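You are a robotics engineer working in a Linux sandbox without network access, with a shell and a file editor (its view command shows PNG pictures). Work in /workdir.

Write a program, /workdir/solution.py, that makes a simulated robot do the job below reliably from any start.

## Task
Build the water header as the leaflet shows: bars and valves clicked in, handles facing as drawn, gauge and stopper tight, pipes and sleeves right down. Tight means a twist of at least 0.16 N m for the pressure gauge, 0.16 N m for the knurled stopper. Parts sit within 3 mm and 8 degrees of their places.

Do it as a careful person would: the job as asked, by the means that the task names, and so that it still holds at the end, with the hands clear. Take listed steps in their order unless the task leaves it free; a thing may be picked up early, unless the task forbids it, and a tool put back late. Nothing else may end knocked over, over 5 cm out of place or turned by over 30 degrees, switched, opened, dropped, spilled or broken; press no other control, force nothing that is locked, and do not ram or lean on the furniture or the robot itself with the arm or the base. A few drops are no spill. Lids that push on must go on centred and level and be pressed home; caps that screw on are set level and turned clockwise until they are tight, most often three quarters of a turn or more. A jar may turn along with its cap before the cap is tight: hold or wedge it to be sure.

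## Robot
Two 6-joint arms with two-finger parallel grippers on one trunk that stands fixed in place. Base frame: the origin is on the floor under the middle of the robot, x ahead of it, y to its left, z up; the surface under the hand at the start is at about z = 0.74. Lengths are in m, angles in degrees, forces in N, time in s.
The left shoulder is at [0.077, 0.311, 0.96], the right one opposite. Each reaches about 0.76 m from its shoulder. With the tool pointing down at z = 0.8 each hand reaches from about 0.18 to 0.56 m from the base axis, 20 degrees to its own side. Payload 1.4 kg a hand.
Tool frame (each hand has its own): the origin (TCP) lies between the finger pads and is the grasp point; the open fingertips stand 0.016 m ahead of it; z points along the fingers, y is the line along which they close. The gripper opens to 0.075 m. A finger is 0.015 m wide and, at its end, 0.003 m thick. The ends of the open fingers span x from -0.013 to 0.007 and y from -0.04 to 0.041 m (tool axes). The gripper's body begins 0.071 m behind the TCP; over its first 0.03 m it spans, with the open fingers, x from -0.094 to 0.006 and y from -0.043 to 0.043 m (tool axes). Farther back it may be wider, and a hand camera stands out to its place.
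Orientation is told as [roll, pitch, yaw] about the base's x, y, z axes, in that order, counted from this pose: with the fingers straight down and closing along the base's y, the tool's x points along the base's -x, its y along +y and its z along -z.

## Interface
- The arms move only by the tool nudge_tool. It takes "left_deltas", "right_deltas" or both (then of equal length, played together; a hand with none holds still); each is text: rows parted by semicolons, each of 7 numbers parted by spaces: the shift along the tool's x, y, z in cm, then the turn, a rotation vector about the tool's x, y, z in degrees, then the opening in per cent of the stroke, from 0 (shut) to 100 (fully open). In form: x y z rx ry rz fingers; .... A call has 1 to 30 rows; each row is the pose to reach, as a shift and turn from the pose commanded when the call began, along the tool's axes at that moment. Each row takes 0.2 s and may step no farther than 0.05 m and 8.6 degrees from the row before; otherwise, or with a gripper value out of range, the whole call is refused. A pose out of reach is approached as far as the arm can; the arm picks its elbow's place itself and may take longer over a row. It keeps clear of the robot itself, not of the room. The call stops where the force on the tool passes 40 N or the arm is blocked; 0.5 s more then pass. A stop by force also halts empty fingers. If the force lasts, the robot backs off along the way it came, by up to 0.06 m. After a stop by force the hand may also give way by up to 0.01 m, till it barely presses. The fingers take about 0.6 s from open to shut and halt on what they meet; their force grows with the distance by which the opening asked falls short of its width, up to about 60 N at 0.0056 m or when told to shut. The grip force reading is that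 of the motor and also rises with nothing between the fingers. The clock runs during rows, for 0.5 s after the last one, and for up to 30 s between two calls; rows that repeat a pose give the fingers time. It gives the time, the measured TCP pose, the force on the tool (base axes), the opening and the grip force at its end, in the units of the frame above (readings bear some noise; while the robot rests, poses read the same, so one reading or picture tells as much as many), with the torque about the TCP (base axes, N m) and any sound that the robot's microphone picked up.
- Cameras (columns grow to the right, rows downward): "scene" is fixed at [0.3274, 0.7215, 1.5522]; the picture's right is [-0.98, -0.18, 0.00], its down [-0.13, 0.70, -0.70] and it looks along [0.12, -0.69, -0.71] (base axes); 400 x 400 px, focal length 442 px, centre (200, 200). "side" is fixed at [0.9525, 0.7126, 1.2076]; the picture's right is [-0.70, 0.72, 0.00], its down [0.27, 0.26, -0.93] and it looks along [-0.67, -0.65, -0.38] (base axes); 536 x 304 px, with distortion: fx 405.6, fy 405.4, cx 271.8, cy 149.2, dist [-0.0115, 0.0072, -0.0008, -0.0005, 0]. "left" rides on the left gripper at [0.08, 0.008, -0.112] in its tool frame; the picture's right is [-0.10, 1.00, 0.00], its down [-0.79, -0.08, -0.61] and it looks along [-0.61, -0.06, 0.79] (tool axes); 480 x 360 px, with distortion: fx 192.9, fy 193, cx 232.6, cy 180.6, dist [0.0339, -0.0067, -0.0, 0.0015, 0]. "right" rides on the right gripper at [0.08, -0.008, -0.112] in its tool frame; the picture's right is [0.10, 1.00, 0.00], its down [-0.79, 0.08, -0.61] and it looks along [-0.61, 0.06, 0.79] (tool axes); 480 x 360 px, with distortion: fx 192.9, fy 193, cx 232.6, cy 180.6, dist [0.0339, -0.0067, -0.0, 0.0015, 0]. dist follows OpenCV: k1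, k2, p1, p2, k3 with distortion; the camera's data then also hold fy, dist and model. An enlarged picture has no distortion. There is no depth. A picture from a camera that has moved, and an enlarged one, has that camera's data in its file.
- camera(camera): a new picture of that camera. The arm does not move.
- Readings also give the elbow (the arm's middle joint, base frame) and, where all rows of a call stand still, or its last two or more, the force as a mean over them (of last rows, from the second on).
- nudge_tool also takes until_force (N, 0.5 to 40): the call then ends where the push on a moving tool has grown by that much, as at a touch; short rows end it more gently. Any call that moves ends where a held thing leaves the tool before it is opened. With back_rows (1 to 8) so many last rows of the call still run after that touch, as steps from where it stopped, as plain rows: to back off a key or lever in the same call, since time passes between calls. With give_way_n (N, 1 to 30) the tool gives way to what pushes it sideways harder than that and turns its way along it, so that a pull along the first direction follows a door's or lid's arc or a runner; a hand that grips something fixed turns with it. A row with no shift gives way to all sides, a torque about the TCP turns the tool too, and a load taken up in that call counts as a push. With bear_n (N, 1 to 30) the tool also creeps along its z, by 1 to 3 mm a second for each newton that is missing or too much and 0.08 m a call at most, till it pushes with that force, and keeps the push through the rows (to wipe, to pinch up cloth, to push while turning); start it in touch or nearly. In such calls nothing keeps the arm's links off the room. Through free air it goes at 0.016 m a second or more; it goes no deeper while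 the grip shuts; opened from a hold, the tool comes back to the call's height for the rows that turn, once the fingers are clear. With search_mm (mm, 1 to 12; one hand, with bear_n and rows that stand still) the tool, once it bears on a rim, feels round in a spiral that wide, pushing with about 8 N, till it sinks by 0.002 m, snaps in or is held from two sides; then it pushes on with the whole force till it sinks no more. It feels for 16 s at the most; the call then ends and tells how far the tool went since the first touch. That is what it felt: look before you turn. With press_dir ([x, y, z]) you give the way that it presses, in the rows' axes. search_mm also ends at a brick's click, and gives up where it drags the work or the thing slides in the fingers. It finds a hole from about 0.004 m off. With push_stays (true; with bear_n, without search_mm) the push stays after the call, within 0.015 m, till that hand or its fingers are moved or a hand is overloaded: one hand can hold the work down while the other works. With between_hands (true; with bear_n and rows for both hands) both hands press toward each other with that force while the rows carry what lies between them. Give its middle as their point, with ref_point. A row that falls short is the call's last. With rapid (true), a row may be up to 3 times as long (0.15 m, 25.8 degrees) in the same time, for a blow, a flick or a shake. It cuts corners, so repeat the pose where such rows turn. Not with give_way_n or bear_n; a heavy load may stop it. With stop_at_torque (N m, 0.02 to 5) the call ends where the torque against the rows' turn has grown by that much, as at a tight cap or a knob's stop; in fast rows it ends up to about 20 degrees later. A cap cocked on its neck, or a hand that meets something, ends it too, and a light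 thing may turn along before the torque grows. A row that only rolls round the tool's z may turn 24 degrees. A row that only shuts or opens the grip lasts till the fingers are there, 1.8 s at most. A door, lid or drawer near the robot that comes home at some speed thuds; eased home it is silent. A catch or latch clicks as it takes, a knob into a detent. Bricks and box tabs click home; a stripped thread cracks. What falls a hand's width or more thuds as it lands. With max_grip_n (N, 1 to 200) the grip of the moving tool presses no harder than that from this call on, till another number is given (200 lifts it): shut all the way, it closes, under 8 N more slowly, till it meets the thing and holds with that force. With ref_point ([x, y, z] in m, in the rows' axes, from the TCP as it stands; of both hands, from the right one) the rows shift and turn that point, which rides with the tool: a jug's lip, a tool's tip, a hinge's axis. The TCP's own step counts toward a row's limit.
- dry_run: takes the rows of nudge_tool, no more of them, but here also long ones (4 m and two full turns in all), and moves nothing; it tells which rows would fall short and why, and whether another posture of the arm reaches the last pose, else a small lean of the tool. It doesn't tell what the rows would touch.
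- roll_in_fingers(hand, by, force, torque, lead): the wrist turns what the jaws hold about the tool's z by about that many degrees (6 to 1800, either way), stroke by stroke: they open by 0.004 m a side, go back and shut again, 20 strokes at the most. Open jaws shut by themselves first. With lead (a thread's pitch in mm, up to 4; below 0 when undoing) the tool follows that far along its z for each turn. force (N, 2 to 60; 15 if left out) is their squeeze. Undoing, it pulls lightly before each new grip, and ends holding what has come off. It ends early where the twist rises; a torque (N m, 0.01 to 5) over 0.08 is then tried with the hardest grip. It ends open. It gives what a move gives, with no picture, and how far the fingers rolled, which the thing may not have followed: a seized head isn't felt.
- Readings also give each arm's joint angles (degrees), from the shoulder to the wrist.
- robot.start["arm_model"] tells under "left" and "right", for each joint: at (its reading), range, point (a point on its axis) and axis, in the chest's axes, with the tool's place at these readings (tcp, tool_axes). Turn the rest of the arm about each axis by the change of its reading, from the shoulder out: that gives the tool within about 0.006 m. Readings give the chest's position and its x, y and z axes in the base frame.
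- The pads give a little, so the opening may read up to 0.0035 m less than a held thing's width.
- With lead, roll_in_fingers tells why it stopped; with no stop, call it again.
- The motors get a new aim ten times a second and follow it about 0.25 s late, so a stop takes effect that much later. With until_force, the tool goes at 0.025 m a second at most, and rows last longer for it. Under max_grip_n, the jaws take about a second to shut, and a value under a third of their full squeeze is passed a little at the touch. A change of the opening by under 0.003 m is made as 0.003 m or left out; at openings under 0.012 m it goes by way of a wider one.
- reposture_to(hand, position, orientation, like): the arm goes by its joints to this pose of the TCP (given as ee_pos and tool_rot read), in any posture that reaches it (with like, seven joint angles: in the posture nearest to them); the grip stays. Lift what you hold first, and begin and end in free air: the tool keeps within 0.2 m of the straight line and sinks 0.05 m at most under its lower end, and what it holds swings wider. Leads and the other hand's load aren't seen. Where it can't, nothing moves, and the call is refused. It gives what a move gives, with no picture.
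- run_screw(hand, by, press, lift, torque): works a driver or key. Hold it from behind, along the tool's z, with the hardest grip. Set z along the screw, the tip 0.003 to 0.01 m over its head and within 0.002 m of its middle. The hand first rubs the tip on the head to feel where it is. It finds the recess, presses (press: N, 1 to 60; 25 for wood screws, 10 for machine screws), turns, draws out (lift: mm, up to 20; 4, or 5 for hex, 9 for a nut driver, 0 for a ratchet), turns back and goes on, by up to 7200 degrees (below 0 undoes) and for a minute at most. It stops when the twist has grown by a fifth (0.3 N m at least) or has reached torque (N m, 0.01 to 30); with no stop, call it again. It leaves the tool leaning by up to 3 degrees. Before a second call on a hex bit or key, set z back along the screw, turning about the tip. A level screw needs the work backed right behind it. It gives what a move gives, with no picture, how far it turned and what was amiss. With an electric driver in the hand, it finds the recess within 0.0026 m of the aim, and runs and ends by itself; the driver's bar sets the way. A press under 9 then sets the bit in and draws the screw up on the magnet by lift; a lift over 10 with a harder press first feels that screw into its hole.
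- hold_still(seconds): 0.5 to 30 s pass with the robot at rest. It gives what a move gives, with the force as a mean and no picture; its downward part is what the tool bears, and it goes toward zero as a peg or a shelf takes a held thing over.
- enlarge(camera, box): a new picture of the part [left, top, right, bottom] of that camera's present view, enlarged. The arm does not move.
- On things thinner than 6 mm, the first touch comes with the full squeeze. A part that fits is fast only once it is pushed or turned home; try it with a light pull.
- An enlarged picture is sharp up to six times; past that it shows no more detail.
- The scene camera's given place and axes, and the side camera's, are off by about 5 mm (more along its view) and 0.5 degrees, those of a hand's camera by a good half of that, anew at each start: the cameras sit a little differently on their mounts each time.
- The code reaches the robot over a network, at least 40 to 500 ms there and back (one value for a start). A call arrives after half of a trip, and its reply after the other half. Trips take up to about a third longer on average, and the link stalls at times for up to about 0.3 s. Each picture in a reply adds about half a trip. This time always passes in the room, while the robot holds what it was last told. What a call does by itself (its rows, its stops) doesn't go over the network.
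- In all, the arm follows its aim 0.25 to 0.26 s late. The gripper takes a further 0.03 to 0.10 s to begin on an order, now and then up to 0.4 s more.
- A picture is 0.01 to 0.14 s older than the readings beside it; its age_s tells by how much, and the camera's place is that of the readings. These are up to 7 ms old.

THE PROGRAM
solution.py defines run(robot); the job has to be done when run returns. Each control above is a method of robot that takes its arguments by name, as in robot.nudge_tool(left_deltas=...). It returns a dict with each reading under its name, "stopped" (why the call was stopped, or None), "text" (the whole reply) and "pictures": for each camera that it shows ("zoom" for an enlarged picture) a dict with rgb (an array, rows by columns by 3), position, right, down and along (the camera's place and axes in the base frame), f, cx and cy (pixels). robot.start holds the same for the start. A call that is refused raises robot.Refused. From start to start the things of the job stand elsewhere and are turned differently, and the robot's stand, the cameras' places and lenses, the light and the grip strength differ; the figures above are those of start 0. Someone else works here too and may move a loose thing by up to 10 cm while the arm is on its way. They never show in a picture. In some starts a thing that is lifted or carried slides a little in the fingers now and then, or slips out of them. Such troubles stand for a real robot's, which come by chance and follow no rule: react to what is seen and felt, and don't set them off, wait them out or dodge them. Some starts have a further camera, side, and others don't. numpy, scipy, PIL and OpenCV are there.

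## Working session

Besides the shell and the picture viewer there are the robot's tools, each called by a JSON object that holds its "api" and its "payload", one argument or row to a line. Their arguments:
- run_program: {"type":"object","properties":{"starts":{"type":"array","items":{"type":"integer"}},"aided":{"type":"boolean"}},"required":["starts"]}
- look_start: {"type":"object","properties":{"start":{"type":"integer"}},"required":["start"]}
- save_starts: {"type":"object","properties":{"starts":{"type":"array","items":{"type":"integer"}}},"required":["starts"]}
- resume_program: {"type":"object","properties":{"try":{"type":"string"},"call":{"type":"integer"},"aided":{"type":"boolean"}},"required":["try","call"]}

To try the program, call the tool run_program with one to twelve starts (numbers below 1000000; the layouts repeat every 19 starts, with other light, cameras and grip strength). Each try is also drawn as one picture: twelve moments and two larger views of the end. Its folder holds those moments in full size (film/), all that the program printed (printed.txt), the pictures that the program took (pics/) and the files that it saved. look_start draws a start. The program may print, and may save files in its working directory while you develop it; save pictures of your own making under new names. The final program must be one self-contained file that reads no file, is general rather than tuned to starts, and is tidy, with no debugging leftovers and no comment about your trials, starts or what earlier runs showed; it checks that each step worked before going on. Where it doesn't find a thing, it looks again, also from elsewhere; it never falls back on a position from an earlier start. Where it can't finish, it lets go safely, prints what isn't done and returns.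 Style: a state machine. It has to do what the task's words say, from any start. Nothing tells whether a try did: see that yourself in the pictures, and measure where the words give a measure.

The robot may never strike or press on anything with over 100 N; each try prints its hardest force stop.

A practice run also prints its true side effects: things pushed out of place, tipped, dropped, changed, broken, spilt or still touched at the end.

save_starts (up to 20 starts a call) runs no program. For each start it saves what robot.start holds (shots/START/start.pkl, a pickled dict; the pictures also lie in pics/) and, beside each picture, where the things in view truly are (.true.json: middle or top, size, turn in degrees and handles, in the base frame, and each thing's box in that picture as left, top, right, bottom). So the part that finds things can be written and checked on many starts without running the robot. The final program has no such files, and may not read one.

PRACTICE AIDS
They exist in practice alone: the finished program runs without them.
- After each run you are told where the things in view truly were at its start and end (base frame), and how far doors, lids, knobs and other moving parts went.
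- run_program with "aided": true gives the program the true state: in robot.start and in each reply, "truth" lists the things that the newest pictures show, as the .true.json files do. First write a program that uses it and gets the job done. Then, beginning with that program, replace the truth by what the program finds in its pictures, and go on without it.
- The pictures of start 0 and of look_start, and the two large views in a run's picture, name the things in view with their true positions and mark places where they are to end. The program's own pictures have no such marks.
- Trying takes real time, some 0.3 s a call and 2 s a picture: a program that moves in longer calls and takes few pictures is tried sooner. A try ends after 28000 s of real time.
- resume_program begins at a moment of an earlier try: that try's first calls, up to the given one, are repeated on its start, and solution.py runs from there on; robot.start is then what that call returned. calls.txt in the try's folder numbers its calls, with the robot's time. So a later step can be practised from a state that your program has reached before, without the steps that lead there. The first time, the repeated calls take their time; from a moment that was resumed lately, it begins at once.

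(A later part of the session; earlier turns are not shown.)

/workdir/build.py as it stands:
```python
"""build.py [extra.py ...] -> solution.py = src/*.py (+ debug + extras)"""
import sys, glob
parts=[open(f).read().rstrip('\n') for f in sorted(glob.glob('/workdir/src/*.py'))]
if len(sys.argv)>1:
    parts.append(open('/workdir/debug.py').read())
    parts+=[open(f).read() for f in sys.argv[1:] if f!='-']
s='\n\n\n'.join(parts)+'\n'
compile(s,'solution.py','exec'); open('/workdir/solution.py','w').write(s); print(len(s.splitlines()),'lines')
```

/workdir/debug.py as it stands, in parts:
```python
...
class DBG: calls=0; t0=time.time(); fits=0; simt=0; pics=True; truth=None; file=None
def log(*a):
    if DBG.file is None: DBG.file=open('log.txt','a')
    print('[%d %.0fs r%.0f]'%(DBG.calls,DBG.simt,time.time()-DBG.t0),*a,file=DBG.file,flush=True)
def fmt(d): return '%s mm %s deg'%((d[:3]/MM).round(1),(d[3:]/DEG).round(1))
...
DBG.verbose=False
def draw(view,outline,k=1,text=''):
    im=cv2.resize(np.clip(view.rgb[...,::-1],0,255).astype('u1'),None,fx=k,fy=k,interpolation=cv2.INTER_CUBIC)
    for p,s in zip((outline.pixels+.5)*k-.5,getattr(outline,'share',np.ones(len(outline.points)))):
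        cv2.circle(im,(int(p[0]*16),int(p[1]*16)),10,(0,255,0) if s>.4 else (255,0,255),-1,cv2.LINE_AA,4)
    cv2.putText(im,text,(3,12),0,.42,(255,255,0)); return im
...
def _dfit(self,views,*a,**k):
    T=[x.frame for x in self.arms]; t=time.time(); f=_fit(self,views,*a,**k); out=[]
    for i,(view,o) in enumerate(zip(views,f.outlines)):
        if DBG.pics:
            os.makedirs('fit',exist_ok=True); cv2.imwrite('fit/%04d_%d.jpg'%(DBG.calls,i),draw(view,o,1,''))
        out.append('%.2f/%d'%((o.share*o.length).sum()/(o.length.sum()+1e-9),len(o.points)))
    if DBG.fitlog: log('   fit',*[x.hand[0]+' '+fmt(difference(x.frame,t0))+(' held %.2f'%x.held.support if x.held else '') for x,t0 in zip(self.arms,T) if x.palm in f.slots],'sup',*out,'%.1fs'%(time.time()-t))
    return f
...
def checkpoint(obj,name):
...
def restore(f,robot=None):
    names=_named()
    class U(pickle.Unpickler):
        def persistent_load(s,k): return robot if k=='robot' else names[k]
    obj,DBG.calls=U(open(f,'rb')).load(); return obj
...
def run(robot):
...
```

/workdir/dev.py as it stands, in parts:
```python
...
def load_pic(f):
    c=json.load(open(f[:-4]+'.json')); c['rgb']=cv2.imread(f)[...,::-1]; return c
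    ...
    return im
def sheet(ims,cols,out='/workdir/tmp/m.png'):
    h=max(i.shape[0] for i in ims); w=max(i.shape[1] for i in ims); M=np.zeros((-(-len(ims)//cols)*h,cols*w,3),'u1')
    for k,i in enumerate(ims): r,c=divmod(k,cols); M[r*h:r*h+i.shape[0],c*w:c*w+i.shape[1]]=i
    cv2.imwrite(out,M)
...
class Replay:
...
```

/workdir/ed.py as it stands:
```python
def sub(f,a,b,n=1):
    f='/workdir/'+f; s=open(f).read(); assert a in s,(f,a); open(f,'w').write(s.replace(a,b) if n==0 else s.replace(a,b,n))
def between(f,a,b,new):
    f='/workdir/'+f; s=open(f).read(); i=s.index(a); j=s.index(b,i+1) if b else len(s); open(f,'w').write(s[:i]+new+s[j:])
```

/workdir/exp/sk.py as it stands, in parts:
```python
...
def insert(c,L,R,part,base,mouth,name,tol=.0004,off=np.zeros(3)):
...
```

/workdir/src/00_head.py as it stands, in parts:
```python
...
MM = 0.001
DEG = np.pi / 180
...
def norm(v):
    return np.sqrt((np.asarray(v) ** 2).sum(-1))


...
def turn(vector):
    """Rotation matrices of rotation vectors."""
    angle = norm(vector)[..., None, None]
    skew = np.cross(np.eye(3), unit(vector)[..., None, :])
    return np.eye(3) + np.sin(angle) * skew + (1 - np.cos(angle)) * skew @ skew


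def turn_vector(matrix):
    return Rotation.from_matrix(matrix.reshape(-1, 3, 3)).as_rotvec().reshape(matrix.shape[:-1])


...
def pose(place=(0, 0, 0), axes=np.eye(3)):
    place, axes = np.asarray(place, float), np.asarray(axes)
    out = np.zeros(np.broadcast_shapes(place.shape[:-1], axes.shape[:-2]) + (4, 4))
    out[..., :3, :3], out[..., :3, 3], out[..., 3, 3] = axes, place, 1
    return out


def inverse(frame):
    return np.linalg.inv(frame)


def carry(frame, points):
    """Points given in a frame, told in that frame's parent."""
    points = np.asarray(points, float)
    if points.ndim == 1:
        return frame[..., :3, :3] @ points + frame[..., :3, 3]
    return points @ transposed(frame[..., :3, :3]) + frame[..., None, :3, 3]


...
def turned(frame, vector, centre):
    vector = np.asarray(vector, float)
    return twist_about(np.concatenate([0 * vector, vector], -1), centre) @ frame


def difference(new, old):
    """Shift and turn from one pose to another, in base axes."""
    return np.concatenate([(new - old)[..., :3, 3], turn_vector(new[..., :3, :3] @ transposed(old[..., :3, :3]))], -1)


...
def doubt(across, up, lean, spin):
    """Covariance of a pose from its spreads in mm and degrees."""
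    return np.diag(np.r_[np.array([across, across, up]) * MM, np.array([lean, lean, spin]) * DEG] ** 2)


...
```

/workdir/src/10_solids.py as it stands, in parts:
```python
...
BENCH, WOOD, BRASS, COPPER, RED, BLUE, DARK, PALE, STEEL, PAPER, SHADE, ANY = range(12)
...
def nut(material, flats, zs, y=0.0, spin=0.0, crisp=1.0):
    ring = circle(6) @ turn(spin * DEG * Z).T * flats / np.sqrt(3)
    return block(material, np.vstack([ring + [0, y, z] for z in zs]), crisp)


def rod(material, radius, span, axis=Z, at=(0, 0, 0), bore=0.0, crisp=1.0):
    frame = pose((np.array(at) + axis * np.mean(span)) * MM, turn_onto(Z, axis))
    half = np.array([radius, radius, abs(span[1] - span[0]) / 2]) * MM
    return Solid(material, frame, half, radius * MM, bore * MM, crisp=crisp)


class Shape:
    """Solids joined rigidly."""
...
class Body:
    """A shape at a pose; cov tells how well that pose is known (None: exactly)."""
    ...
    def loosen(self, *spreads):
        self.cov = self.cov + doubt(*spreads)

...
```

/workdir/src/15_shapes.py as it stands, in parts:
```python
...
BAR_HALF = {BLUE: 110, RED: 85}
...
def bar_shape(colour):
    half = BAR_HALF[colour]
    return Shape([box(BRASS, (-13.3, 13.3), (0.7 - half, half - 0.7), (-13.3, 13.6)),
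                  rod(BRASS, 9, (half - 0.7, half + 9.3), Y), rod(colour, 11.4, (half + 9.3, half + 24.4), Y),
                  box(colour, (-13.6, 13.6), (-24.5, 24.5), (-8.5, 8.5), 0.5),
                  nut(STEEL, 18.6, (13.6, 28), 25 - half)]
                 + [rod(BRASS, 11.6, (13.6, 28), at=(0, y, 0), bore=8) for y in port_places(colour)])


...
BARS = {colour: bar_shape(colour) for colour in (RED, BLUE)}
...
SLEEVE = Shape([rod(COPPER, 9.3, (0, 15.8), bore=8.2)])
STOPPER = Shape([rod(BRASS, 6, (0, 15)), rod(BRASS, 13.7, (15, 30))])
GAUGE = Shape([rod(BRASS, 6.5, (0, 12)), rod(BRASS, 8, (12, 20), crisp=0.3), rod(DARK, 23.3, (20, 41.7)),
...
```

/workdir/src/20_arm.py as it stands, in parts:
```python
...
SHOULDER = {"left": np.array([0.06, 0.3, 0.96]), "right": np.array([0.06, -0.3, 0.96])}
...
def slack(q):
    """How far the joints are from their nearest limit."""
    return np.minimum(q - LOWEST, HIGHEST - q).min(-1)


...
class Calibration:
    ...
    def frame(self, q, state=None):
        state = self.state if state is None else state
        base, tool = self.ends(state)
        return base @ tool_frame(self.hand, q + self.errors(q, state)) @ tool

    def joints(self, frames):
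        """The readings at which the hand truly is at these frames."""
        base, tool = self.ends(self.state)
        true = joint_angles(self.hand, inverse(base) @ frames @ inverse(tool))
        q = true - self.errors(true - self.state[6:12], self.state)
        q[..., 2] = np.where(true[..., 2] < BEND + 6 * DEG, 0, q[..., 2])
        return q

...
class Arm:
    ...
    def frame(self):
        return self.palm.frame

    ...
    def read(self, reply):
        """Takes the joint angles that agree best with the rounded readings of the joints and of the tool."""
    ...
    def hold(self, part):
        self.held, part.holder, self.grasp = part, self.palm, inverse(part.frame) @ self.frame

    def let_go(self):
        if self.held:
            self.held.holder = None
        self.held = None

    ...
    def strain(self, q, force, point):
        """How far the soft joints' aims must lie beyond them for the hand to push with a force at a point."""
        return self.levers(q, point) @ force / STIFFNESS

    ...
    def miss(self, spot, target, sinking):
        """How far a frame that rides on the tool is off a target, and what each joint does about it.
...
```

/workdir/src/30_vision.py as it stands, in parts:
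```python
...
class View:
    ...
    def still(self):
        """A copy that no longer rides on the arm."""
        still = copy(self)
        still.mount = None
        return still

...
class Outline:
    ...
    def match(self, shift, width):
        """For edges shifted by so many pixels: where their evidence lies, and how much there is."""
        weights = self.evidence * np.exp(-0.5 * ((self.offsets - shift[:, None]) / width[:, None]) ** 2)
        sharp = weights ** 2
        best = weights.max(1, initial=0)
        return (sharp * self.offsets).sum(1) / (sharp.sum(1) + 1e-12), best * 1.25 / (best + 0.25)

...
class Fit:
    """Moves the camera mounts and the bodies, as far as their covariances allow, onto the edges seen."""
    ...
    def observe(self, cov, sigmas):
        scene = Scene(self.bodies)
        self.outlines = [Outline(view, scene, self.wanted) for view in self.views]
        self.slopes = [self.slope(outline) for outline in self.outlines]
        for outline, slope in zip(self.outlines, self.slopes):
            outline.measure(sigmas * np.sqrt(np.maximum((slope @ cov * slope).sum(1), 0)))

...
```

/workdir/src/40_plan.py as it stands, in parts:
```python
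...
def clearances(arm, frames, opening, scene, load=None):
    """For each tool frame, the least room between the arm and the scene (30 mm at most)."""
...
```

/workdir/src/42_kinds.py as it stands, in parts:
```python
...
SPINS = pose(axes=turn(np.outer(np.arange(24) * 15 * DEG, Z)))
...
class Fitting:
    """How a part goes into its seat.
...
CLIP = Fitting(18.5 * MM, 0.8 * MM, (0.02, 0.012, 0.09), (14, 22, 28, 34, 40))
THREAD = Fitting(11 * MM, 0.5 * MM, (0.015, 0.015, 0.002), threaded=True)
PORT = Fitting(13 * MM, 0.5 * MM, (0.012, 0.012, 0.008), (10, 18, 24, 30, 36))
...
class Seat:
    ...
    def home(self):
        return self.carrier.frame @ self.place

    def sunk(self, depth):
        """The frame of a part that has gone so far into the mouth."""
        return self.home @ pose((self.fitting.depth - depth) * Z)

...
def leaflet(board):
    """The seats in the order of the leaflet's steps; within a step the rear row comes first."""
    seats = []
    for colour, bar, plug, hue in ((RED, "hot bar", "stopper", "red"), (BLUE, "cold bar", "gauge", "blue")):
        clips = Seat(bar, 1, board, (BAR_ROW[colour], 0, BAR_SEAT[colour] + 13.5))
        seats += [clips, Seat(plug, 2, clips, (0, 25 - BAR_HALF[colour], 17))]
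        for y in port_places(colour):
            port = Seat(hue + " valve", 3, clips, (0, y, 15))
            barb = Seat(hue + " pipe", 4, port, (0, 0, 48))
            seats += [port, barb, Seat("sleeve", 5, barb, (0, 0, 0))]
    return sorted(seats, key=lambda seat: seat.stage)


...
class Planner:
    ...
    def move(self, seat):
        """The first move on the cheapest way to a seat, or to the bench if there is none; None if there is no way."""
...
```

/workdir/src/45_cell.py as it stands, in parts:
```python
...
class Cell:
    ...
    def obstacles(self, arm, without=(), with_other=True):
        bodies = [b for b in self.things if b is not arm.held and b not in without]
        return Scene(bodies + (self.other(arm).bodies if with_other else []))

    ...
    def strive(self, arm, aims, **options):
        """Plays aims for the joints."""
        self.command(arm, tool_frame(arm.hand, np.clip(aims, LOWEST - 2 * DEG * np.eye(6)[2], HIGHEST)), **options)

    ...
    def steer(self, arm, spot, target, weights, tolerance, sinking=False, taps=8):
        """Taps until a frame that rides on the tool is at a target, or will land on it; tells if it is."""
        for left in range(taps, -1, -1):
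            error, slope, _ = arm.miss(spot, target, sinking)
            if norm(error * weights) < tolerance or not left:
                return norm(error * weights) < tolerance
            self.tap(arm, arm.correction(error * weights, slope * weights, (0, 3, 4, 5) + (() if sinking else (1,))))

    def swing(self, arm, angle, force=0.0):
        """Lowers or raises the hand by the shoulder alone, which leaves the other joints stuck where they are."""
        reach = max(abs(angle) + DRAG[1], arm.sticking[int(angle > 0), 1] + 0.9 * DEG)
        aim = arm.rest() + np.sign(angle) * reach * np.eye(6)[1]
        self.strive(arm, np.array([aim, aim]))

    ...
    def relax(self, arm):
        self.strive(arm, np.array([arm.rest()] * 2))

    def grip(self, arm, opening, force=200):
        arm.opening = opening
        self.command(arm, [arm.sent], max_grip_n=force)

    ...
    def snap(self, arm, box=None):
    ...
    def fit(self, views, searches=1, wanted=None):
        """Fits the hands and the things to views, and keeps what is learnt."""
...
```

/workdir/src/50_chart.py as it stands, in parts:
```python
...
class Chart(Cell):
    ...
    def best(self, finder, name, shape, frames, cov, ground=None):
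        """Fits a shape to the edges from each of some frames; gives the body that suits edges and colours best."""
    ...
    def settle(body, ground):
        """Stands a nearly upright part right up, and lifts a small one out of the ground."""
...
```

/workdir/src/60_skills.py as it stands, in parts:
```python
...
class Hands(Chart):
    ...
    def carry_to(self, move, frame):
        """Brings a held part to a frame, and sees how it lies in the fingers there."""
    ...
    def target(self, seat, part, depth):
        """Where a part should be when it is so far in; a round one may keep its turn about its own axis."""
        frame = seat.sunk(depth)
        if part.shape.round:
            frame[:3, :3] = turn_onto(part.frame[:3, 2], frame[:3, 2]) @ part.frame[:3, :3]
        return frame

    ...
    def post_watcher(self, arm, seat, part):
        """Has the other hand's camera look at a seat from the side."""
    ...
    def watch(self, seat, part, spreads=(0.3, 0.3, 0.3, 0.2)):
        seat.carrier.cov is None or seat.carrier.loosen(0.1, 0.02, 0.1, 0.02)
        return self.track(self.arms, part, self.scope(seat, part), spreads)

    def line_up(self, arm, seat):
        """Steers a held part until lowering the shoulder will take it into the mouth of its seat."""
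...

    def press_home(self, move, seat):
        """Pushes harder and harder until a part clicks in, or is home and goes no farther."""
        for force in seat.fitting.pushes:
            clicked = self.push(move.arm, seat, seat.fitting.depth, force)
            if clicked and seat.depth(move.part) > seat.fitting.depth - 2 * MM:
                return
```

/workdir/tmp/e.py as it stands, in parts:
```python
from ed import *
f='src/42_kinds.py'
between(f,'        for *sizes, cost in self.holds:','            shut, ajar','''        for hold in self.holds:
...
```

```bash
cd /workdir && ./L 037 | head -150
```

```text
== /workdir/runs/037_start2/log.txt
[0 0s r0] CALIBRATE
[24 27s r33] SURVEY
[64 87s r123]   parts hot bar(504 303 777 t0)39 cold bar(333 306 762 t95)39 red pipe(561 232 796 t0)64 blue pipe(576 280 796 t0)56 blue pipe(591 328 796 t0)55 red pipe(546 185 796 t0)47 blue pipe(606 
[64 87s r123] CHOOSE
[64 87s r124] PICK hot bar(504 303 777 t0) left cost 2.0 w23 at [499.4 305.1 801.3] az -47 tilt 30 -> at [550.4  -2.3 827.4] az -29 tilt 30 seat
[68 114s r148]   track hot bar sup 0.68 seen 892 [-0.1 -0.1  0.4] mm [-0.3 -0.6 -0.2] deg
[70 117s r151]   track hot bar sup 0.66 seen 829 [ 0.1 -0.1  0. ] mm [-0.1 -0.1  0. ] deg
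[70 117s r151]   approach off [ 0.8 -0.8  0.8] mm [ 0.1 -0.1 -0. ] deg part moved [-0.1 -0.8  0.5] mm [ 0.1 -0.1 -0.3] deg
[72 119s r155]   clasp width 24.0 want 23.2
[74 121s r160]   track hot bar sup 0.68 seen 848 in hand [1.5 0.  0.1] mm [-0.1 -0.3  0. ] deg
[74 121s r160] ENTER
[77 125s r168]   track hot bar sup 0.66 seen 856 in hand [1.5 0.1 0.1] mm [-0.4 -1.   0.2] deg
[81 131s r179]   watch sup 0.65/0.74 xy -4.4 -2.1 depth -30.7 rot 0.4 0.3 -0.7 land -10.17 1.64
[84 133s r183]   watch sup 0.65/0.75 xy 1.8 -4.7 depth -26.0 rot -0.5 -1.1 -0.3 land -3.15 -1.44
[88 135s r189]   watch sup 0.66/0.75 xy 4.3 -2.6 depth -24.4 rot 0.1 -1.7 0.1 land -0.32 0.42
[89 137s r191]   swing 3.2 F [-7.8  5.6 -4.6]
[91 137s r193]   watch sup 0.61/0.71 xy 0.6 1.0 depth 6.9 rot 1.6 0.8 -0.1 
[91 137s r193] FASTEN
[92 140s r197]   shove 14 stop None
[94 140s r199]   watch sup 0.60/0.69 xy 0.6 -0.1 depth 17.3 rot 0.0 -0.2 -0.0 
[95 143s r204]   shove 22 stop None
[97 143s r205]   watch sup 0.60/0.69 xy 1.0 -0.1 depth 17.3 rot 0.0 -0.4 0.0 
[98 145s r209]    call nudge_tool left {} F [4.3, -2.6, 4.3] w 0.024 | heard: snap / stopped in row 6 (left hand): the arm was blocked; the commanded pose is now the measured one
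[98 145s r209]   shove 28 stop stopped in row 6 (left hand): the arm was blocked; the commanded pose is now the measured one
[100 145s r210]   watch sup 0.59/0.69 xy 0.9 0.3 depth 18.6 rot -0.0 -0.2 -0.1 
[103 149s r215] CHECK
[105 149s r217]   watch sup 0.61/0.68 xy 0.7 0.1 depth 18.3 rot -0.1 -0.5 -0.2 
[106 153s r220] CHOOSE
[106 153s r224] PICK cold bar(332 305 762 t95) right cost 6.1 w23 at [326.  267.7 768. ] az 44 tilt 46 -> at [ 298.7 -176.5  789.1] az 157 tilt 31 bench
[113 173s r245]   track cold bar sup 0.50 seen 1161 [-0.1 -0.3  0. ] mm [-0.3  0.1 -0. ] deg
[115 176s r247]   track cold bar sup 0.52 seen 1054 [0.2 0.2 0.1] mm [ 0.1 -0.1  0.2] deg
[119 181s r252]   approach off [-3.8 -1.  -1.5] mm [2.  0.2 1.3] deg part moved [ 2.2 -0.6 -0.1] mm [-0.5 -0.2  1.1] deg
[121 183s r257]   clasp width 23.5 want 23.2
[122 185s r263]    call nudge_tool right {} F [-0.2, 0.4, -3.2] w 0.0235 | stopped in row 8 (right hand): the arm was blocked; the commanded pose is now the measured one
[123 185s r264]   track cold bar sup 0.60 seen 1027 in hand [-1.6  0.3  3.1] mm [ 0.4  8.9 -1.1] deg
[123 185s r264] SET_DOWN
[127 192s r278]   track cold bar sup 0.75 seen 1023 in hand [-1.7  0.3  2.6] mm [-0.1  8.6 -0.4] deg
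[134 200s r291]   track cold bar sup 0.74 seen 1129 [ 0.2 -0.6  0.1] mm [ 0.   0.1 -0. ] deg
[134 200s r291] CHOOSE
[134 200s r291] PICK cold bar(322 -148 761 t1) right cost 0.1 w23 at [ 320.1 -177.3  787. ] az 34 tilt 10 -> at [461.2 -32.7 809.1] az 31 tilt 10 seat
[138 205s r297]   track cold bar sup 0.71 seen 1059 [ 0.1 -0.2  0.1] mm [-0.  -0.1  0.1] deg
[140 207s r300]   track cold bar sup 0.62 seen 995 [-0.1 -0.4  0.1] mm [0.2 0.  0.2] deg
[144 212s r305]   approach off [0.9 0.2 0.8] mm [ 0.2  0.8 -0.1] deg part moved [-0.   0.6  0.2] mm [-0.2 -0.5 -0.2] deg
[146 213s r307]   clasp width 24.0 want 23.2
[148 215s r310]   track cold bar sup 0.66 seen 992 in hand [ 0.7 -0.1  0.4] mm [ 0.5 -0.5 -0.1] deg
[148 215s r310] ENTER
[151 218s r317]   track cold bar sup 0.65 seen 993 in hand [ 0.8 -0.1  0.3] mm [ 0.6 -0.6 -0.1] deg
[155 224s r329]   watch sup 0.61/0.66 xy 3.3 -2.6 depth -33.1 rot 0.1 -0.1 -0.4 land -5.11 -8.57
[158 227s r333]   watch sup 0.63/0.69 xy 3.1 0.0 depth -12.9 rot 0.4 -0.8 -0.1 land -0.32 -2.43
[162 229s r339]   watch sup 0.63/0.68 xy 3.2 1.8 depth -12.9 rot 0.8 -0.7 -0.1 land -0.27 -0.63
[163 231s r342]   swing 2.5 F [-6.6 -5.6 -4.9]
[165 231s r344]   watch sup 0.62/0.67 xy -0.2 -0.4 depth 7.3 rot -0.3 1.3 -0.1 
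[165 231s r344] FASTEN
[166 233s r347]    call nudge_tool right {} F [0.2, 1.1, -0.2] w 0.024 | heard: snap
[166 233s r347]   shove 14 stop None
[168 233s r349]   watch sup 0.58/0.69 xy -0.1 -0.1 depth 17.9 rot -0.1 0.2 -0.3 
[171 238s r354] CHECK
[173 238s r355]   watch sup 0.65/0.67 xy -0.1 -0.1 depth 18.0 rot -0.0 0.3 -0.3 
[174 243s r359] CHOOSE
[174 243s r359] PICK stopper(593 -396 760 t0) right cost 2.7 w27 at [ 587.8 -394.3  777.6] az -15 tilt 25 -> at [552.6 -79.  845. ] az 44 tilt 26 seat
[178 248s r366]   track stopper sup 0.73 seen 108 [-1.2 -0.   1.1] mm [ 0.1 -0.7 -0.1] deg
[180 250s r368]   track stopper sup 0.74 seen 99 [-1.7  0.8  0.5] mm [0.4 0.3 0.1] deg
[180 250s r368]   approach off [ 0.1 -0.8 -0.2] mm [-0.2 -0.  -0.3] deg part moved [-1.8  1.1  2.8] mm [ 1.  -1.1 -0.1] deg
[182 253s r373]   clasp width 28.6 want 27.4
[184 255s r377]   track stopper sup 0.79 seen 121 in hand [ 2.  -0.8 -0.1] mm [ 1.   1.4 -0.5] deg
[184 255s r377] ENTER
[187 259s r384]   track stopper sup 0.71 seen 121 in hand [ 1.3 -0.9  0.7] mm [ 1.3 -0.6 -0.6] deg
[191 264s r394]   watch sup 0.56/0.55 xy -0.8 7.5 depth -34.0 rot 1.4 -3.4 -0.0 land -7.71 3.97
[194 266s r399]   watch sup 0.76/0.50 xy 0.1 3.4 depth -11.9 rot 0.6 -0.5 0.0 land -2.62 2.09
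[199 269s r405]   watch sup 0.78/0.51 xy 3.6 1.8 depth -13.2 rot -0.2 -1.0 0.0 land 0.61 0.32
[202 271s r409]   watch sup 0.76/0.51 xy 3.1 1.7 depth -13.1 rot -0.3 -0.6 -0.0 land 0.13 0.26
[203 272s r411]   swing 2.3 F [-1.4 -1.   4.9]
[205 272s r413]   watch sup 0.73/0.49 xy 0.4 0.5 depth -1.4 rot -0.1 0.4 -0.0 
[209 275s r419]   watch sup 0.74/0.49 xy -2.2 -1.1 depth -2.2 rot -0.5 0.6 -0.0 land -2.72 -1.40
[210 277s r421]   swing -0.6 F [ 6.7  3.6 -2. ]
[212 277s r423]   watch sup 0.74/0.52 xy -0.3 -0.2 depth -9.4 rot -0.1 0.2 0.0 land -2.56 -1.35
[215 278s r426]   watch sup 0.76/0.51 xy 2.7 1.2 depth -10.2 rot 0.1 -0.2 -0.0 land 0.26 -0.00
[216 280s r427]   swing 2.0 F [-9.1 -3.   2.5]
[218 280s r429]   watch sup 0.74/0.49 xy 0.5 0.2 depth -1.8 rot -0.1 0.1 0.0 
[222 283s r435]   watch sup 0.73/0.52 xy 0.1 -0.2 depth -7.7 rot -0.3 0.5 0.0 land -1.71 -1.16
[228 287s r443]   watch sup 0.76/0.54 xy 2.4 1.4 depth -7.4 rot -0.3 -0.1 0.0 land 0.61 0.52
[233 291s r450]   watch sup 0.76/0.53 xy 2.2 1.3 depth -7.3 rot -0.2 0.4 -0.0 land 0.41 0.51
[238 294s r457]   watch sup 0.74/0.53 xy 2.4 1.0 depth -7.3 rot -0.5 -0.0 0.0 land 0.61 0.14
[242 296s r462]   watch sup 0.74/0.54 xy 2.5 0.8 depth -7.3 rot -0.4 0.2 -0.0 land 0.66 -0.01
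[246 299s r467]   watch sup 0.73/0.54 xy 2.2 1.2 depth -7.4 rot -0.4 0.5 0.0 land 0.35 0.39
[251 302s r474]   watch sup 0.74/0.54 xy 2.4 1.0 depth -7.6 rot -0.5 0.6 0.0 land 0.50 0.11
[252 304s r476]   swing 1.7 F [-12.2  -4.9   2.4]
[254 304s r477]   watch sup 0.68/0.51 xy 1.0 0.3 depth -1.4 rot -0.8 1.4 0.0 
[258 307s r484]   watch sup 0.75/0.53 xy 1.9 0.8 depth -6.6 rot -0.3 0.1 0.0 land 0.29 0.01
[259 309s r486]   swing 1.6 F [-9.6 -3.5  2. ]
[261 309s r487]   watch sup 0.72/0.50 xy 0.7 0.2 depth -1.1 rot 0.0 0.2 0.0 
[265 312s r496]   watch sup 0.71/0.54 xy 2.0 0.3 depth -8.9 rot -0.4 0.4 -0.0 land -0.18 -0.65
[268 314s r499]   watch sup 0.76/0.54 xy 2.7 0.5 depth -8.6 rot -0.4 0.1 0.0 land 0.56 -0.42
[272 316s r504]   watch sup 0.74/0.54 xy 2.9 0.9 depth -8.8 rot -0.4 0.1 -0.0 land 0.71 -0.05
[275 317s r508]   watch sup 0.74/0.54 xy 2.4 1.0 depth -8.9 rot -0.4 0.4 -0.0 land 0.13 -0.03
[276 319s r510]   swing 1.9 F [-10.6  -4.9   2.1]
[278 319s r512]   watch sup 0.72/0.51 xy 0.7 0.1 depth -1.3 rot -0.3 0.4 0.0 
[282 322s r520]   watch sup 0.72/0.54 xy 0.6 0.1 depth -7.1 rot -0.4 1.0 -0.0 land -1.19 -0.74
[287 326s r526]   watch sup 0.74/0.57 xy 2.2 1.0 depth -7.4 rot -0.3 0.1 -0.0 land 0.34 0.17
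[288 327s r528]   swing 1.7 F [-7.8 -2.1  4. ]
[290 327s r530]   watch sup 0.72/0.56 xy 0.6 0.2 depth -1.3 rot -0.7 -0.0 0.0 
[291 329s r534] RECOVER *** the stopper doesn't go into its seat
[291 329s r534] END done 2 of 19
```

```bash
cd /workdir/runs/037_start2 && ls pics | sed -n '1,200p' | grep -E "^(18[0-9]|20[0-9])" | tr '\n' ' '; ls pics | tail -5; ls fit | grep -E "^0(18|20)" | tr '\n' ' '; cat calls.txt | sed -n 200,207p | cut -c1-150; cd /workdir; cat > M <<'E'
#!/usr/bin/env python3
"""M cols scale files... -> tmp/m.png (hand pictures turned upright)"""
import sys,cv2,numpy as np
cols,k=int(sys.argv[1]),float(sys.argv[2]); ims=[]
for f in sys.argv[3:]:
    im=cv2.imread(f)
    if im.shape[:2]==(360,480) or 'zoom' in f or 'fit/' in f: im=im[::-1,::-1]
    im=cv2.resize(im,None,fx=k,fy=k,interpolation=cv2.INTER_AREA if k<1 else cv2.INTER_CUBIC); cv2.putText(im,f.split('/')[-1],(3,12),0,.4,(255,255,0)); ims.append(im)
h=max(i.shape[0] for i in ims); w=max(i.shape[1] for i in ims); M=np.zeros((-(-len(ims)//cols)*h,cols*w,3),'u1')
for n,i in enumerate(ims): r,c=divmod(n,cols); M[r*h:r*h+i.shape[0],c*w:c*w+i.shape[1]]=i
cv2.imwrite('/workdir/tmp/m.png',M)
E
chmod +x M; R=runs/037_start2/fit; ./M 2 1 $R/0202_0.jpg $R/0202_1.jpg $R/0205_0.jpg $R/0205_1.jpg
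```

```text
180_zoom.json 180_zoom.png 182_zoom.json 182_zoom.png 183_zoom.json 183_zoom.png 186_zoom.json 186_zoom.png 187_zoom.json 187_zoom.png 204_right.json 204_right.png 205_zoom.json 205_zoom.png 207_zoom.json 207_zoom.png 319_zoom.png
321_zoom.json
321_zoom.png
322_zoom.json
322_zoom.png
0180_0.jpg 0184_0.jpg 0186_0.jpg 0187_0.jpg 0189_0.jpg 0202_0.jpg 0202_1.jpg 0205_0.jpg 0205_1.jpg 0209_0.jpg 0209_1.jpg 200 270.7 s nudge_tool
201 270.8 s enlarge
202 271.0 s enlarge
203 272.1 s nudge_tool
204 272.2 s enlarge
205 272.4 s enlarge
206 274.1 s nudge_tool
207 275.3 s nudge_tool
```

View /workdir/tmp/m.png

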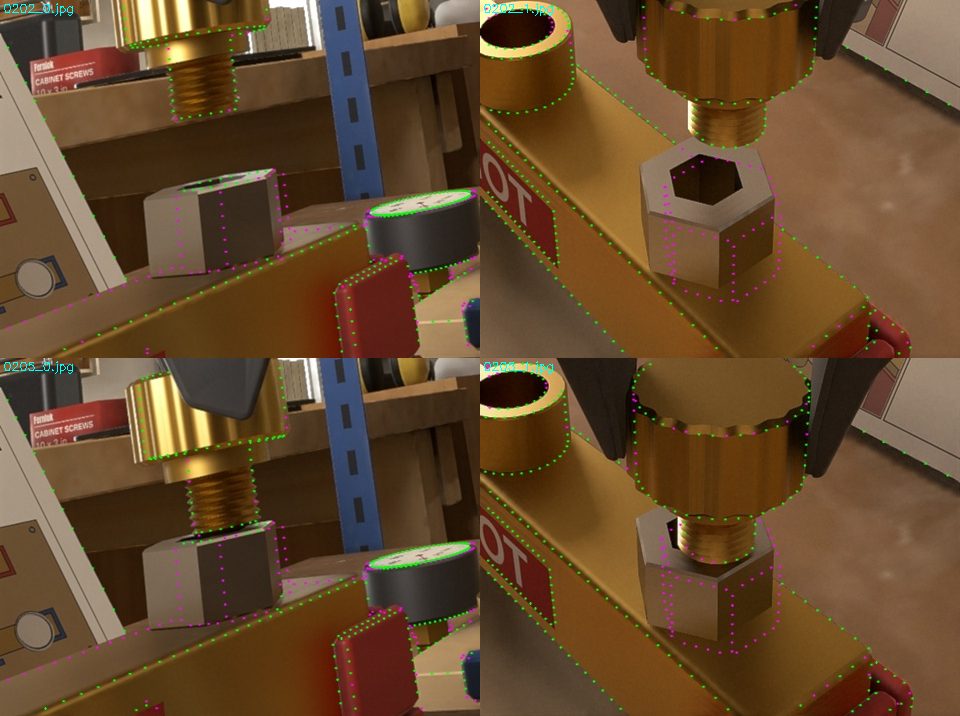

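```bash
cd /workdir && cat >> dev.py <<'E'
def with_debug():
    g=globals(); exec(compile(open('/workdir/debug.py').read(),'debug.py','exec'),g); DBG.pics=False; g['log']=print
def pics_of(run): return sorted(glob.glob('/workdir/runs/%s/pics/*.png'%run),key=lambda f:int(os.path.basename(f).split('_')[0]))
def view_of(c,f):
    p=load_pic(f); p['rgb']=np.ascontiguousarray(p['rgb'])
    a=min(c.arms,key=lambda a:norm(SHOULDER[a.hand]-p['position'])) if 'hand' not in p else c.arms[p['hand']=='right']
    c.robot=Replay({}); c.robot.pic=p; return c.snap(a)
E
cat runs/037_start2/pics/322_zoom.json; cat > tmp/t.py <<'E'
exec(open('/workdir/dev.py').read()); with_debug()
c=restore('runs/037_start2/ck/0291_RECOVER.pkl')
P=pics_of('037_start2'); print(len(P))
bar=c.seats[0].part; st=c.move.part
V=[view_of(c,f) for f in P[-2:]]
print([v.arm.hand for v in V]); c.fit(V,1)
V=[v.still() for v in V]
for v in V: v.hidden[:]=False
sol=BARS[RED].solids; bar.shape=Shape(sol[:4]+sol[5:]); bar.cov=None
for fl in (18,18.6,19,19.5,20):
    b=Body('hex',Shape([nut(STEEL,fl,(13.6,28),-57)]),bar.frame,doubt(2,1,.1,4))
    f=Fit(V,[t for t in c.things]+[b]+[x for a in c.arms for x in a.bodies],[b]).run(2,3); print(fl,b.support,carry(inverse(bar.frame),b.middle)/MM,turn_vector((inverse(bar.frame)@b.frame)[:3,:3])/DEG)
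sheet([draw(v,None,1,o)[::-1,::-1] for v,o in zip(V,f.outlines)],2)
E
python tmp/t.py
```

```text
{"position": [0.4861, -0.1787, 0.9259], "right": [-0.8483, 0.5288, -0.0259], "down": [0.2363, 0.4219, 0.8753], "along": [0.4739, 0.7364, -0.4829], "f": 965.4, "cx": 233.2, "cy": 346.4, "age_s": 0.047}143
['left', 'right']
18 0.2685449795761716 [ -1.76 -56.07  20.63] [-0.03 -0.01 -1.5 ]
18.6 0.2666393770423463 [ -1.4  -56.01  20.61] [-0.03 -0.   -1.44]
19 0.2721102050487502 [ -1.18 -55.98  20.58] [-0.03 -0.   -1.38]
19.5 0.3763369299507587 [  0.49 -53.63  20.66] [-0.06 -0.02 -3.18]
20 0.3797179390403583 [  0.56 -53.95  20.65] [-0.04 -0.02 -2.36]Traceback (most recent call last):
  File "/workdir/tmp/t.py", line 13, in <module>
    sheet([draw(v,None,1,o)[::-1,::-1] for v,o in zip(V,f.outlines)],2)
           ~~~~^^^^^^^^^^^^
  File "debug.py", line 29, in draw
    for p,s in zip((outline.pixels+.5)*k-.5,getattr(outline,'share',np.ones(len(outline.points)))):
                    ^^^^^^^^^^^^^^
AttributeError: 'NoneType' object has no attribute 'pixels'
```

```bash
cd /workdir && sed -i 's/^def draw(view,outline/def overlay(view,outline/; s/draw(view,o,1/overlay(view,o,1/' debug.py && cat > tmp/t.py <<'E'
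exec(open('/workdir/dev.py').read()); with_debug()
c=restore('runs/037_start2/ck/0291_RECOVER.pkl')
P=pics_of('037_start2')
bar=c.seats[0].part; st=c.move.part
V=[view_of(c,f) for f in P[-2:]]
c.fit(V,1)
V=[v.still() for v in V]
for v in V: v.hidden[:]=False
sol=BARS[RED].solids; bar.shape=Shape(sol[:4]+sol[5:]); bar.cov=None; best=None
for fl in (19.5,20,20.5,21,21.5,22):
    b=Body('hex',Shape([nut(ANY,fl,(13.6,28),-55)]),bar.frame,doubt(2,1,.1,4))
    f=Fit(V,[t for t in c.things]+[b]+[x for a in c.arms for x in a.bodies],[b]).run(2,3); print(fl,b.support,carry(inverse(bar.frame),b.middle)/MM,turn_vector((inverse(bar.frame)@b.frame)[:3,:3])/DEG)
    if not best or b.support>best[0]: best=(b.support,f)
sheet([draw(v,None,1,o)[::-1,::-1] for v,o in zip(V,best[1].outlines)],2)
E
python tmp/t.py
```

```text
19.5 0.6298553814455556 [ -0.04 -53.91  20.67] [0.02 0.01 0.69]
20 0.6713745334836932 [  0.28 -53.95  20.59] [0.05 0.02 1.9 ]
20.5 0.6768036370060351 [  0.54 -54.22  20.65] [0.06 0.03 2.27]
21 0.7577730908452853 [  1.03 -54.87  20.81] [0.05 0.01 2.08]
21.5 0.8296640742217682 [  0.73 -55.54  21.5 ] [-0.   -0.   -0.18]
22 0.8414458334309739 [  0.67 -55.38  21.62] [0.01 0.01 0.49]
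```

View /workdir/tmp/m.png

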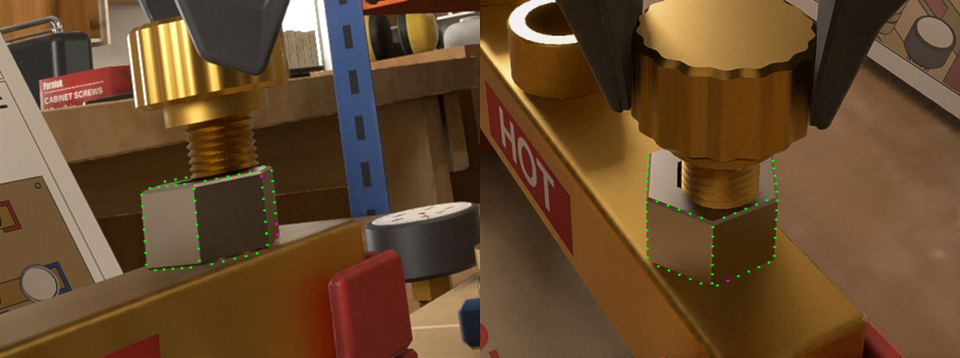

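```bash
cd /workdir && cat >> dev.py <<'E'
def tune(make,params,cases,steps=(.8,.4,.2)):
    """cases: list of (views, others, frame, cov); coordinate search on the support"""
    params=dict(params)
    def score(p):
        sh=make(**p); tot=[]
        for V,others,F,cov in cases:
            b=Body('x',sh,F,cov); f=Fit(V,others+[b],[b]).run(0,2 if cov is not None else 0)
            if cov is None: f.observe(f.cov,0); f.settle(0*f.moved,(1.3,))
            tot.append(sum((o.length*o.match(np.zeros(len(o.points)),.8*o.step+.1*MM*o.scale)[1]).sum() for o in f.outlines)/b.seen)
        return np.mean(tot)
    best=score(params)
    for st in steps:
        for k in params:
            for sg in (1,-1):
                while True:
                    p=dict(params); p[k]=round(p[k]+sg*st,2); s=score(p)
                    if s>best: best,params=s,p
                    else: break
        print(round(best,3),params,flush=True)
    return params
E
cat > tmp/t.py <<'E'
exec(open('/workdir/dev.py').read()); with_debug()
c=restore('runs/037_start2/ck/0291_RECOVER.pkl')
P=pics_of('037_start2'); bar=c.seats[0].part; st=c.move.part
sol=BARS[RED].solids; bar.shape=Shape(sol[:4]+sol[5:])
print([os.path.basename(p)[:3] for p in P[-52:]])
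A=[];B=[]
for i in (-2,-4,-6,-8,-10,-14,-18,-22):
    V=[view_of(c,f) for f in (P[i],P[i+1])]; st.loosen(1,1,1,.1); c.fit(V,1); c.fit(V,0)
    V=[v.still() for v in V]
    for v in V: v.hidden[:]=False
    oth=[Body(b.name,b.shape,b.frame) for b in [bar,st]+[x for a in c.arms for x in a.bodies]]
    A.append((V,oth,bar.frame,None)); B.append((V,[oth[0]]+oth[2:],st.frame,doubt(.5,.01,.5,.01)))
    print(carry(inverse(c.board.frame),bar.frame[:3,3])/MM,bar.support)
def hexs(fl,x,y,top,hole):
    s=Shape([nut(ANY,fl,(13.6,top),y),nut(SHADE,hole,(top,top+.15),y)]); s.frame[:,0,3]+=x*MM; return s
tune(hexs,dict(fl=21.5,x=.4,y=-55.2,top=28.6,hole=12.3),A)
def stop(r1,z0,z1,r2,z2,r3,z3): return Shape([rod(BRASS,r1,(z0,z1)),rod(BRASS,r2,(z1,z2)),rod(BRASS,r3,(z2,z3))])
tune(stop,dict(r1=6,z0=0,z1=11.5,r2=8.6,z2=15,r3=14,z3=30),B)
E
python tmp/t.py
```

```text
['221', '222', '226', '227', '229', '230', '232', '234', '237', '238', '240', '241', '243', '244', '246', '247', '250', '251', '257', '258', '262', '263', '267', '268', '271', '272', '275', '276', '281', '282', '284', '285', '288', '289', '291', '292', '295', '296', '298', '299', '302', '303', '305', '306', '309', '310', '313', '314', '318', '319', '321', '322']
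[51.38  0.56 55.04] 0.6536203938543519
[51.34  0.6  55.02] 0.6448986020634397
[51.37  0.56 55.  ] 0.6438766334617656
[51.4   0.53 54.97] 0.6359265367566134
[51.41  0.52 54.95] 0.636947657418437
[51.42  0.52 54.93] 0.6412300276203268
[51.43  0.5  54.92] 0.617623652682261
[51.43  0.49 54.91] 0.6255441760747424
0.666 {'fl': 22.3, 'x': 0.4, 'y': -55.2, 'top': 28.6, 'hole': 11.5}
0.718 {'fl': 21.9, 'x': 0.4, 'y': -55.6, 'top': 29.0, 'hole': 11.5}
0.731 {'fl': 21.9, 'x': 0.4, 'y': -55.4, 'top': 28.8, 'hole': 11.5}
0.691 {'r1': 6, 'z0': 0, 'z1': 9.9, 'r2': 9.4, 'z2': 15, 'r3': 14, 'z3': 30}
0.729 {'r1': 6, 'z0': 0, 'z1': 10.3, 'r2': 9.0, 'z2': 15, 'r3': 13.6, 'z3': 30}
0.754 {'r1': 5.8, 'z0': -0.2, 'z1': 10.3, 'r2': 9.4, 'z2': 15, 'r3': 13.6, 'z3': 30}
```

```bash
cd /workdir && python - <<'E'
import sys; sys.path.insert(0,'/workdir')
from ed import *
f='src/15_shapes.py'
sub(f,'nut(STEEL, 18.6, (13.6, 28), 25 - half)]','nut(STEEL, 21.9, (13.6, 28.7), 30 - half), nut(SHADE, 11.5, (28.7, 28.8), 30 - half)]')
sub(f,'STOPPER = Shape([rod(BRASS, 6, (0, 15)), rod(BRASS, 13.7, (15, 30))])','STOPPER = Shape([rod(BRASS, 5.8, (0, 10.3)), rod(BRASS, 9.3, (10.3, 15)), rod(BRASS, 13.7, (15, 30))])')
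sub('src/42_kinds.py','(0, 25 - BAR_HALF[colour], 17)','(0, 30 - BAR_HALF[colour], 18.5)')
sub('src/42_kinds.py','THREAD = Fitting(11 * MM','THREAD = Fitting(10.3 * MM')
sub('src/25_colours.py','''           (PAPER,''','''           (STEEL, (-0.16, 0.23), (-0.05, 0.06), 0.035, (-1.2, 0.8), 0.3),
           (PAPER,''')
sub('src/60_skills.py','''    def press_home(self''','''    def sweep(self, move, seat):
        """How far the hand can turn about the axis of a seat: clockwise, and the other way."""
        arm, angles = move.arm, np.arange(-24, 25) * 6 * DEG
        frames = turned(arm.frame, np.outer(angles, seat.home[:3, 2]), seat.home[:3, 3])
        room = clearances(arm, frames, move.opening, self.obstacles(arm, [move.part]))
        blocked = np.nonzero((slack(arm.model.joints(frames)) < 7 * DEG) | (room < min(5 * MM, room[24] - MM)))[0]
        return (angles[np.max(blocked[blocked < 24] + 1, initial=0)], angles[np.min(blocked[blocked > 24] - 1, initial=48)])

    def wind(self, arm, seat, angle, force=0.0):
        """Turns the hand about the axis of a seat while it pushes down."""
        angles = np.linspace(0, angle, int(abs(angle) / (6.5 * DEG)) + 2)[1:]
        path = arm.model.joints(turned(arm.frame, np.outer(angles, seat.home[:3, 2]), seat.home[:3, 3]))
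        aims = arm.aims(path) + arm.strain(path, -force * Z, np.zeros(3))
        self.strive(arm, np.vstack([aims, aims[-1]]))

    def press_home(self''')
E
cat > exp/x1.py <<'E'
DBG.resume='/workdir/runs/037_start2/ck/0184_ENTER.pkl'
def tq(j,arm): return 'F %s T %s'%(arm.force,j.robot.last[arm.hand+'_torque'])
def hook(j):
    for s,n in zip(j.seats,leaflet(j.board)): s.place=n.place
    m,seat=j.move,j.seat; arm,part=m.arm,m.part
    spin = SPINS[norm(difference(seat.home @ SPINS, m.end)[:, 3:]).argmin()]
    j.carry_to(m, seat.sunk(-0.03) @ spin); j.post_watcher(arm,seat,part); j.watch(seat,part,(1,1,1,1))
    j.line_up(arm,seat); j.swing(arm, arm.miss(inverse(arm.grasp), j.target(seat, part, 8 * MM), True)[2]); j.watch(seat, part, (0.5, 1, 1, 0.5))
    checkpoint(j,'placed'); arm.weight=0; total=0
    for k in range(9):
        lo,hi=j.sweep(m,seat); log('sweep',lo/DEG,hi/DEG)
        j.grip(arm,0,12); F=arm.frame
        for h in range(2):
            j.wind(arm,seat,lo/2,3); log('wound',tq(j,arm),'q',arm.q/DEG)
        total+=difference(arm.frame,F)[5]/DEG; log('total',total,'w',arm.width)
        j.relax(arm); j.watch(seat,part,(.5,.5,.7,.2))
        j.grip(arm,m.opening); arm.let_go(); j.watch(seat,part,(.5,.5,.7,.2))
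        lo,hi=j.sweep(m,seat); j.wind(arm,seat,hi); log('back',hi/DEG,tq(j,arm))
        spin=turn_vector(j.target(seat,part,0)[:3,:3].T@(arm.frame@inverse(m.grip))[:3,:3])[2]
        part.frame=part.frame@pose(axes=turn(spin*Z))
        j.steer(arm,pose(),part.frame@m.grip,np.array([1,1,1,.01,.01,.003]),1.2*MM,taps=3); log('off',fmt(difference(arm.frame,part.frame@m.grip)))
        j.grip(arm,0,12); arm.hold(part); checkpoint(j,'stroke')
    return True
DBG.hook=hook
E
python build.py exp/x1.py
```

```text
2540 lines
```

{"api": "resume_program", "payload": {
  "try": "037_start2",
  "call": 184,
  "aided": true
}}

```text
start 2: the program ran to its end; ended at 429 s after 152 calls; force stops 0; side effects: mf plug is still touched; picture: runs/038_start2/film.png
truly, at the start (base frame, m): blue pipe stub middle [0.605, 0.375, 0.796], turned -108.0 degrees; copper sleeve middle [0.439, -0.449, 0.764], turned -89.0 degrees; blue pipe stub middle [0.589, 0.327, 0.796], turned -108.0 degrees; copper sleeve middle [0.438, -0.399, 0.764], turned -89.0 degrees; blue pipe stub middle [0.574, 0.28, 0.796], turned -108.0 degrees; copper sleeve middle [0.437, -0.349, 0.764], turned -89.0 degrees; red pipe stub middle [0.558, 0.232, 0.796], turned -108.0 degrees; copper sleeve middle [0.435, -0.299, 0.764], turned -89.0 degrees; red pipe stub middle [0.543, 0.184, 0.796], turned -108.0 degrees; copper sleeve middle [0.434, -0.249, 0.764], turned -89.0 degrees; cold water bar middle [0.33, 0.308, 0.763], turned -58.0 degrees; blue handled valve middle [0.542, -0.174, 0.774], turned -162.0 degrees; blue handled valve middle [0.504, -0.297, 0.778], turned -89.0 degrees; blue handled valve middle [0.506, -0.347, 0.778], turned -89.0 degrees; hot water bar middle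 [0.503, 0.304, 0.777], turned -108.0 degrees; red handled valve middle [0.507, -0.397, 0.778], turned -89.0 degrees
truly, at the end (base frame, m): blue pipe stub middle [0.605, 0.375, 0.796], turned -108.0 degrees; copper sleeve middle [0.439, -0.449, 0.764], turned -89.0 degrees; blue pipe stub middle [0.589, 0.327, 0.796], turned -108.0 degrees; copper sleeve middle [0.438, -0.399, 0.764], turned -89.0 degrees; blue pipe stub middle [0.574, 0.28, 0.796], turned -108.0 degrees; copper sleeve middle [0.437, -0.349, 0.764], turned -89.0 degrees; red pipe stub middle [0.558, 0.232, 0.796], turned -108.0 degrees; copper sleeve middle [0.435, -0.299, 0.764], turned -89.0 degrees; red pipe stub middle [0.543, 0.184, 0.796], turned -108.0 degrees; copper sleeve middle [0.434, -0.249, 0.764], turned -89.0 degrees; cold water bar middle [0.46, -0.002, 0.783], turned -90.0 degrees; blue handled valve middle [0.542, -0.174, 0.774], turned -162.0 degrees; blue handled valve middle [0.504, -0.297, 0.778], turned -89.0 degrees; blue handled valve middle [0.506, -0.347, 0.778], turned -89.0 degrees; hot water bar middle [0.552, -0.002, 0.803], turned -90.0 degrees; red handled valve middle [0.507, -0.397, 0.778], turned -89.0 degrees
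```

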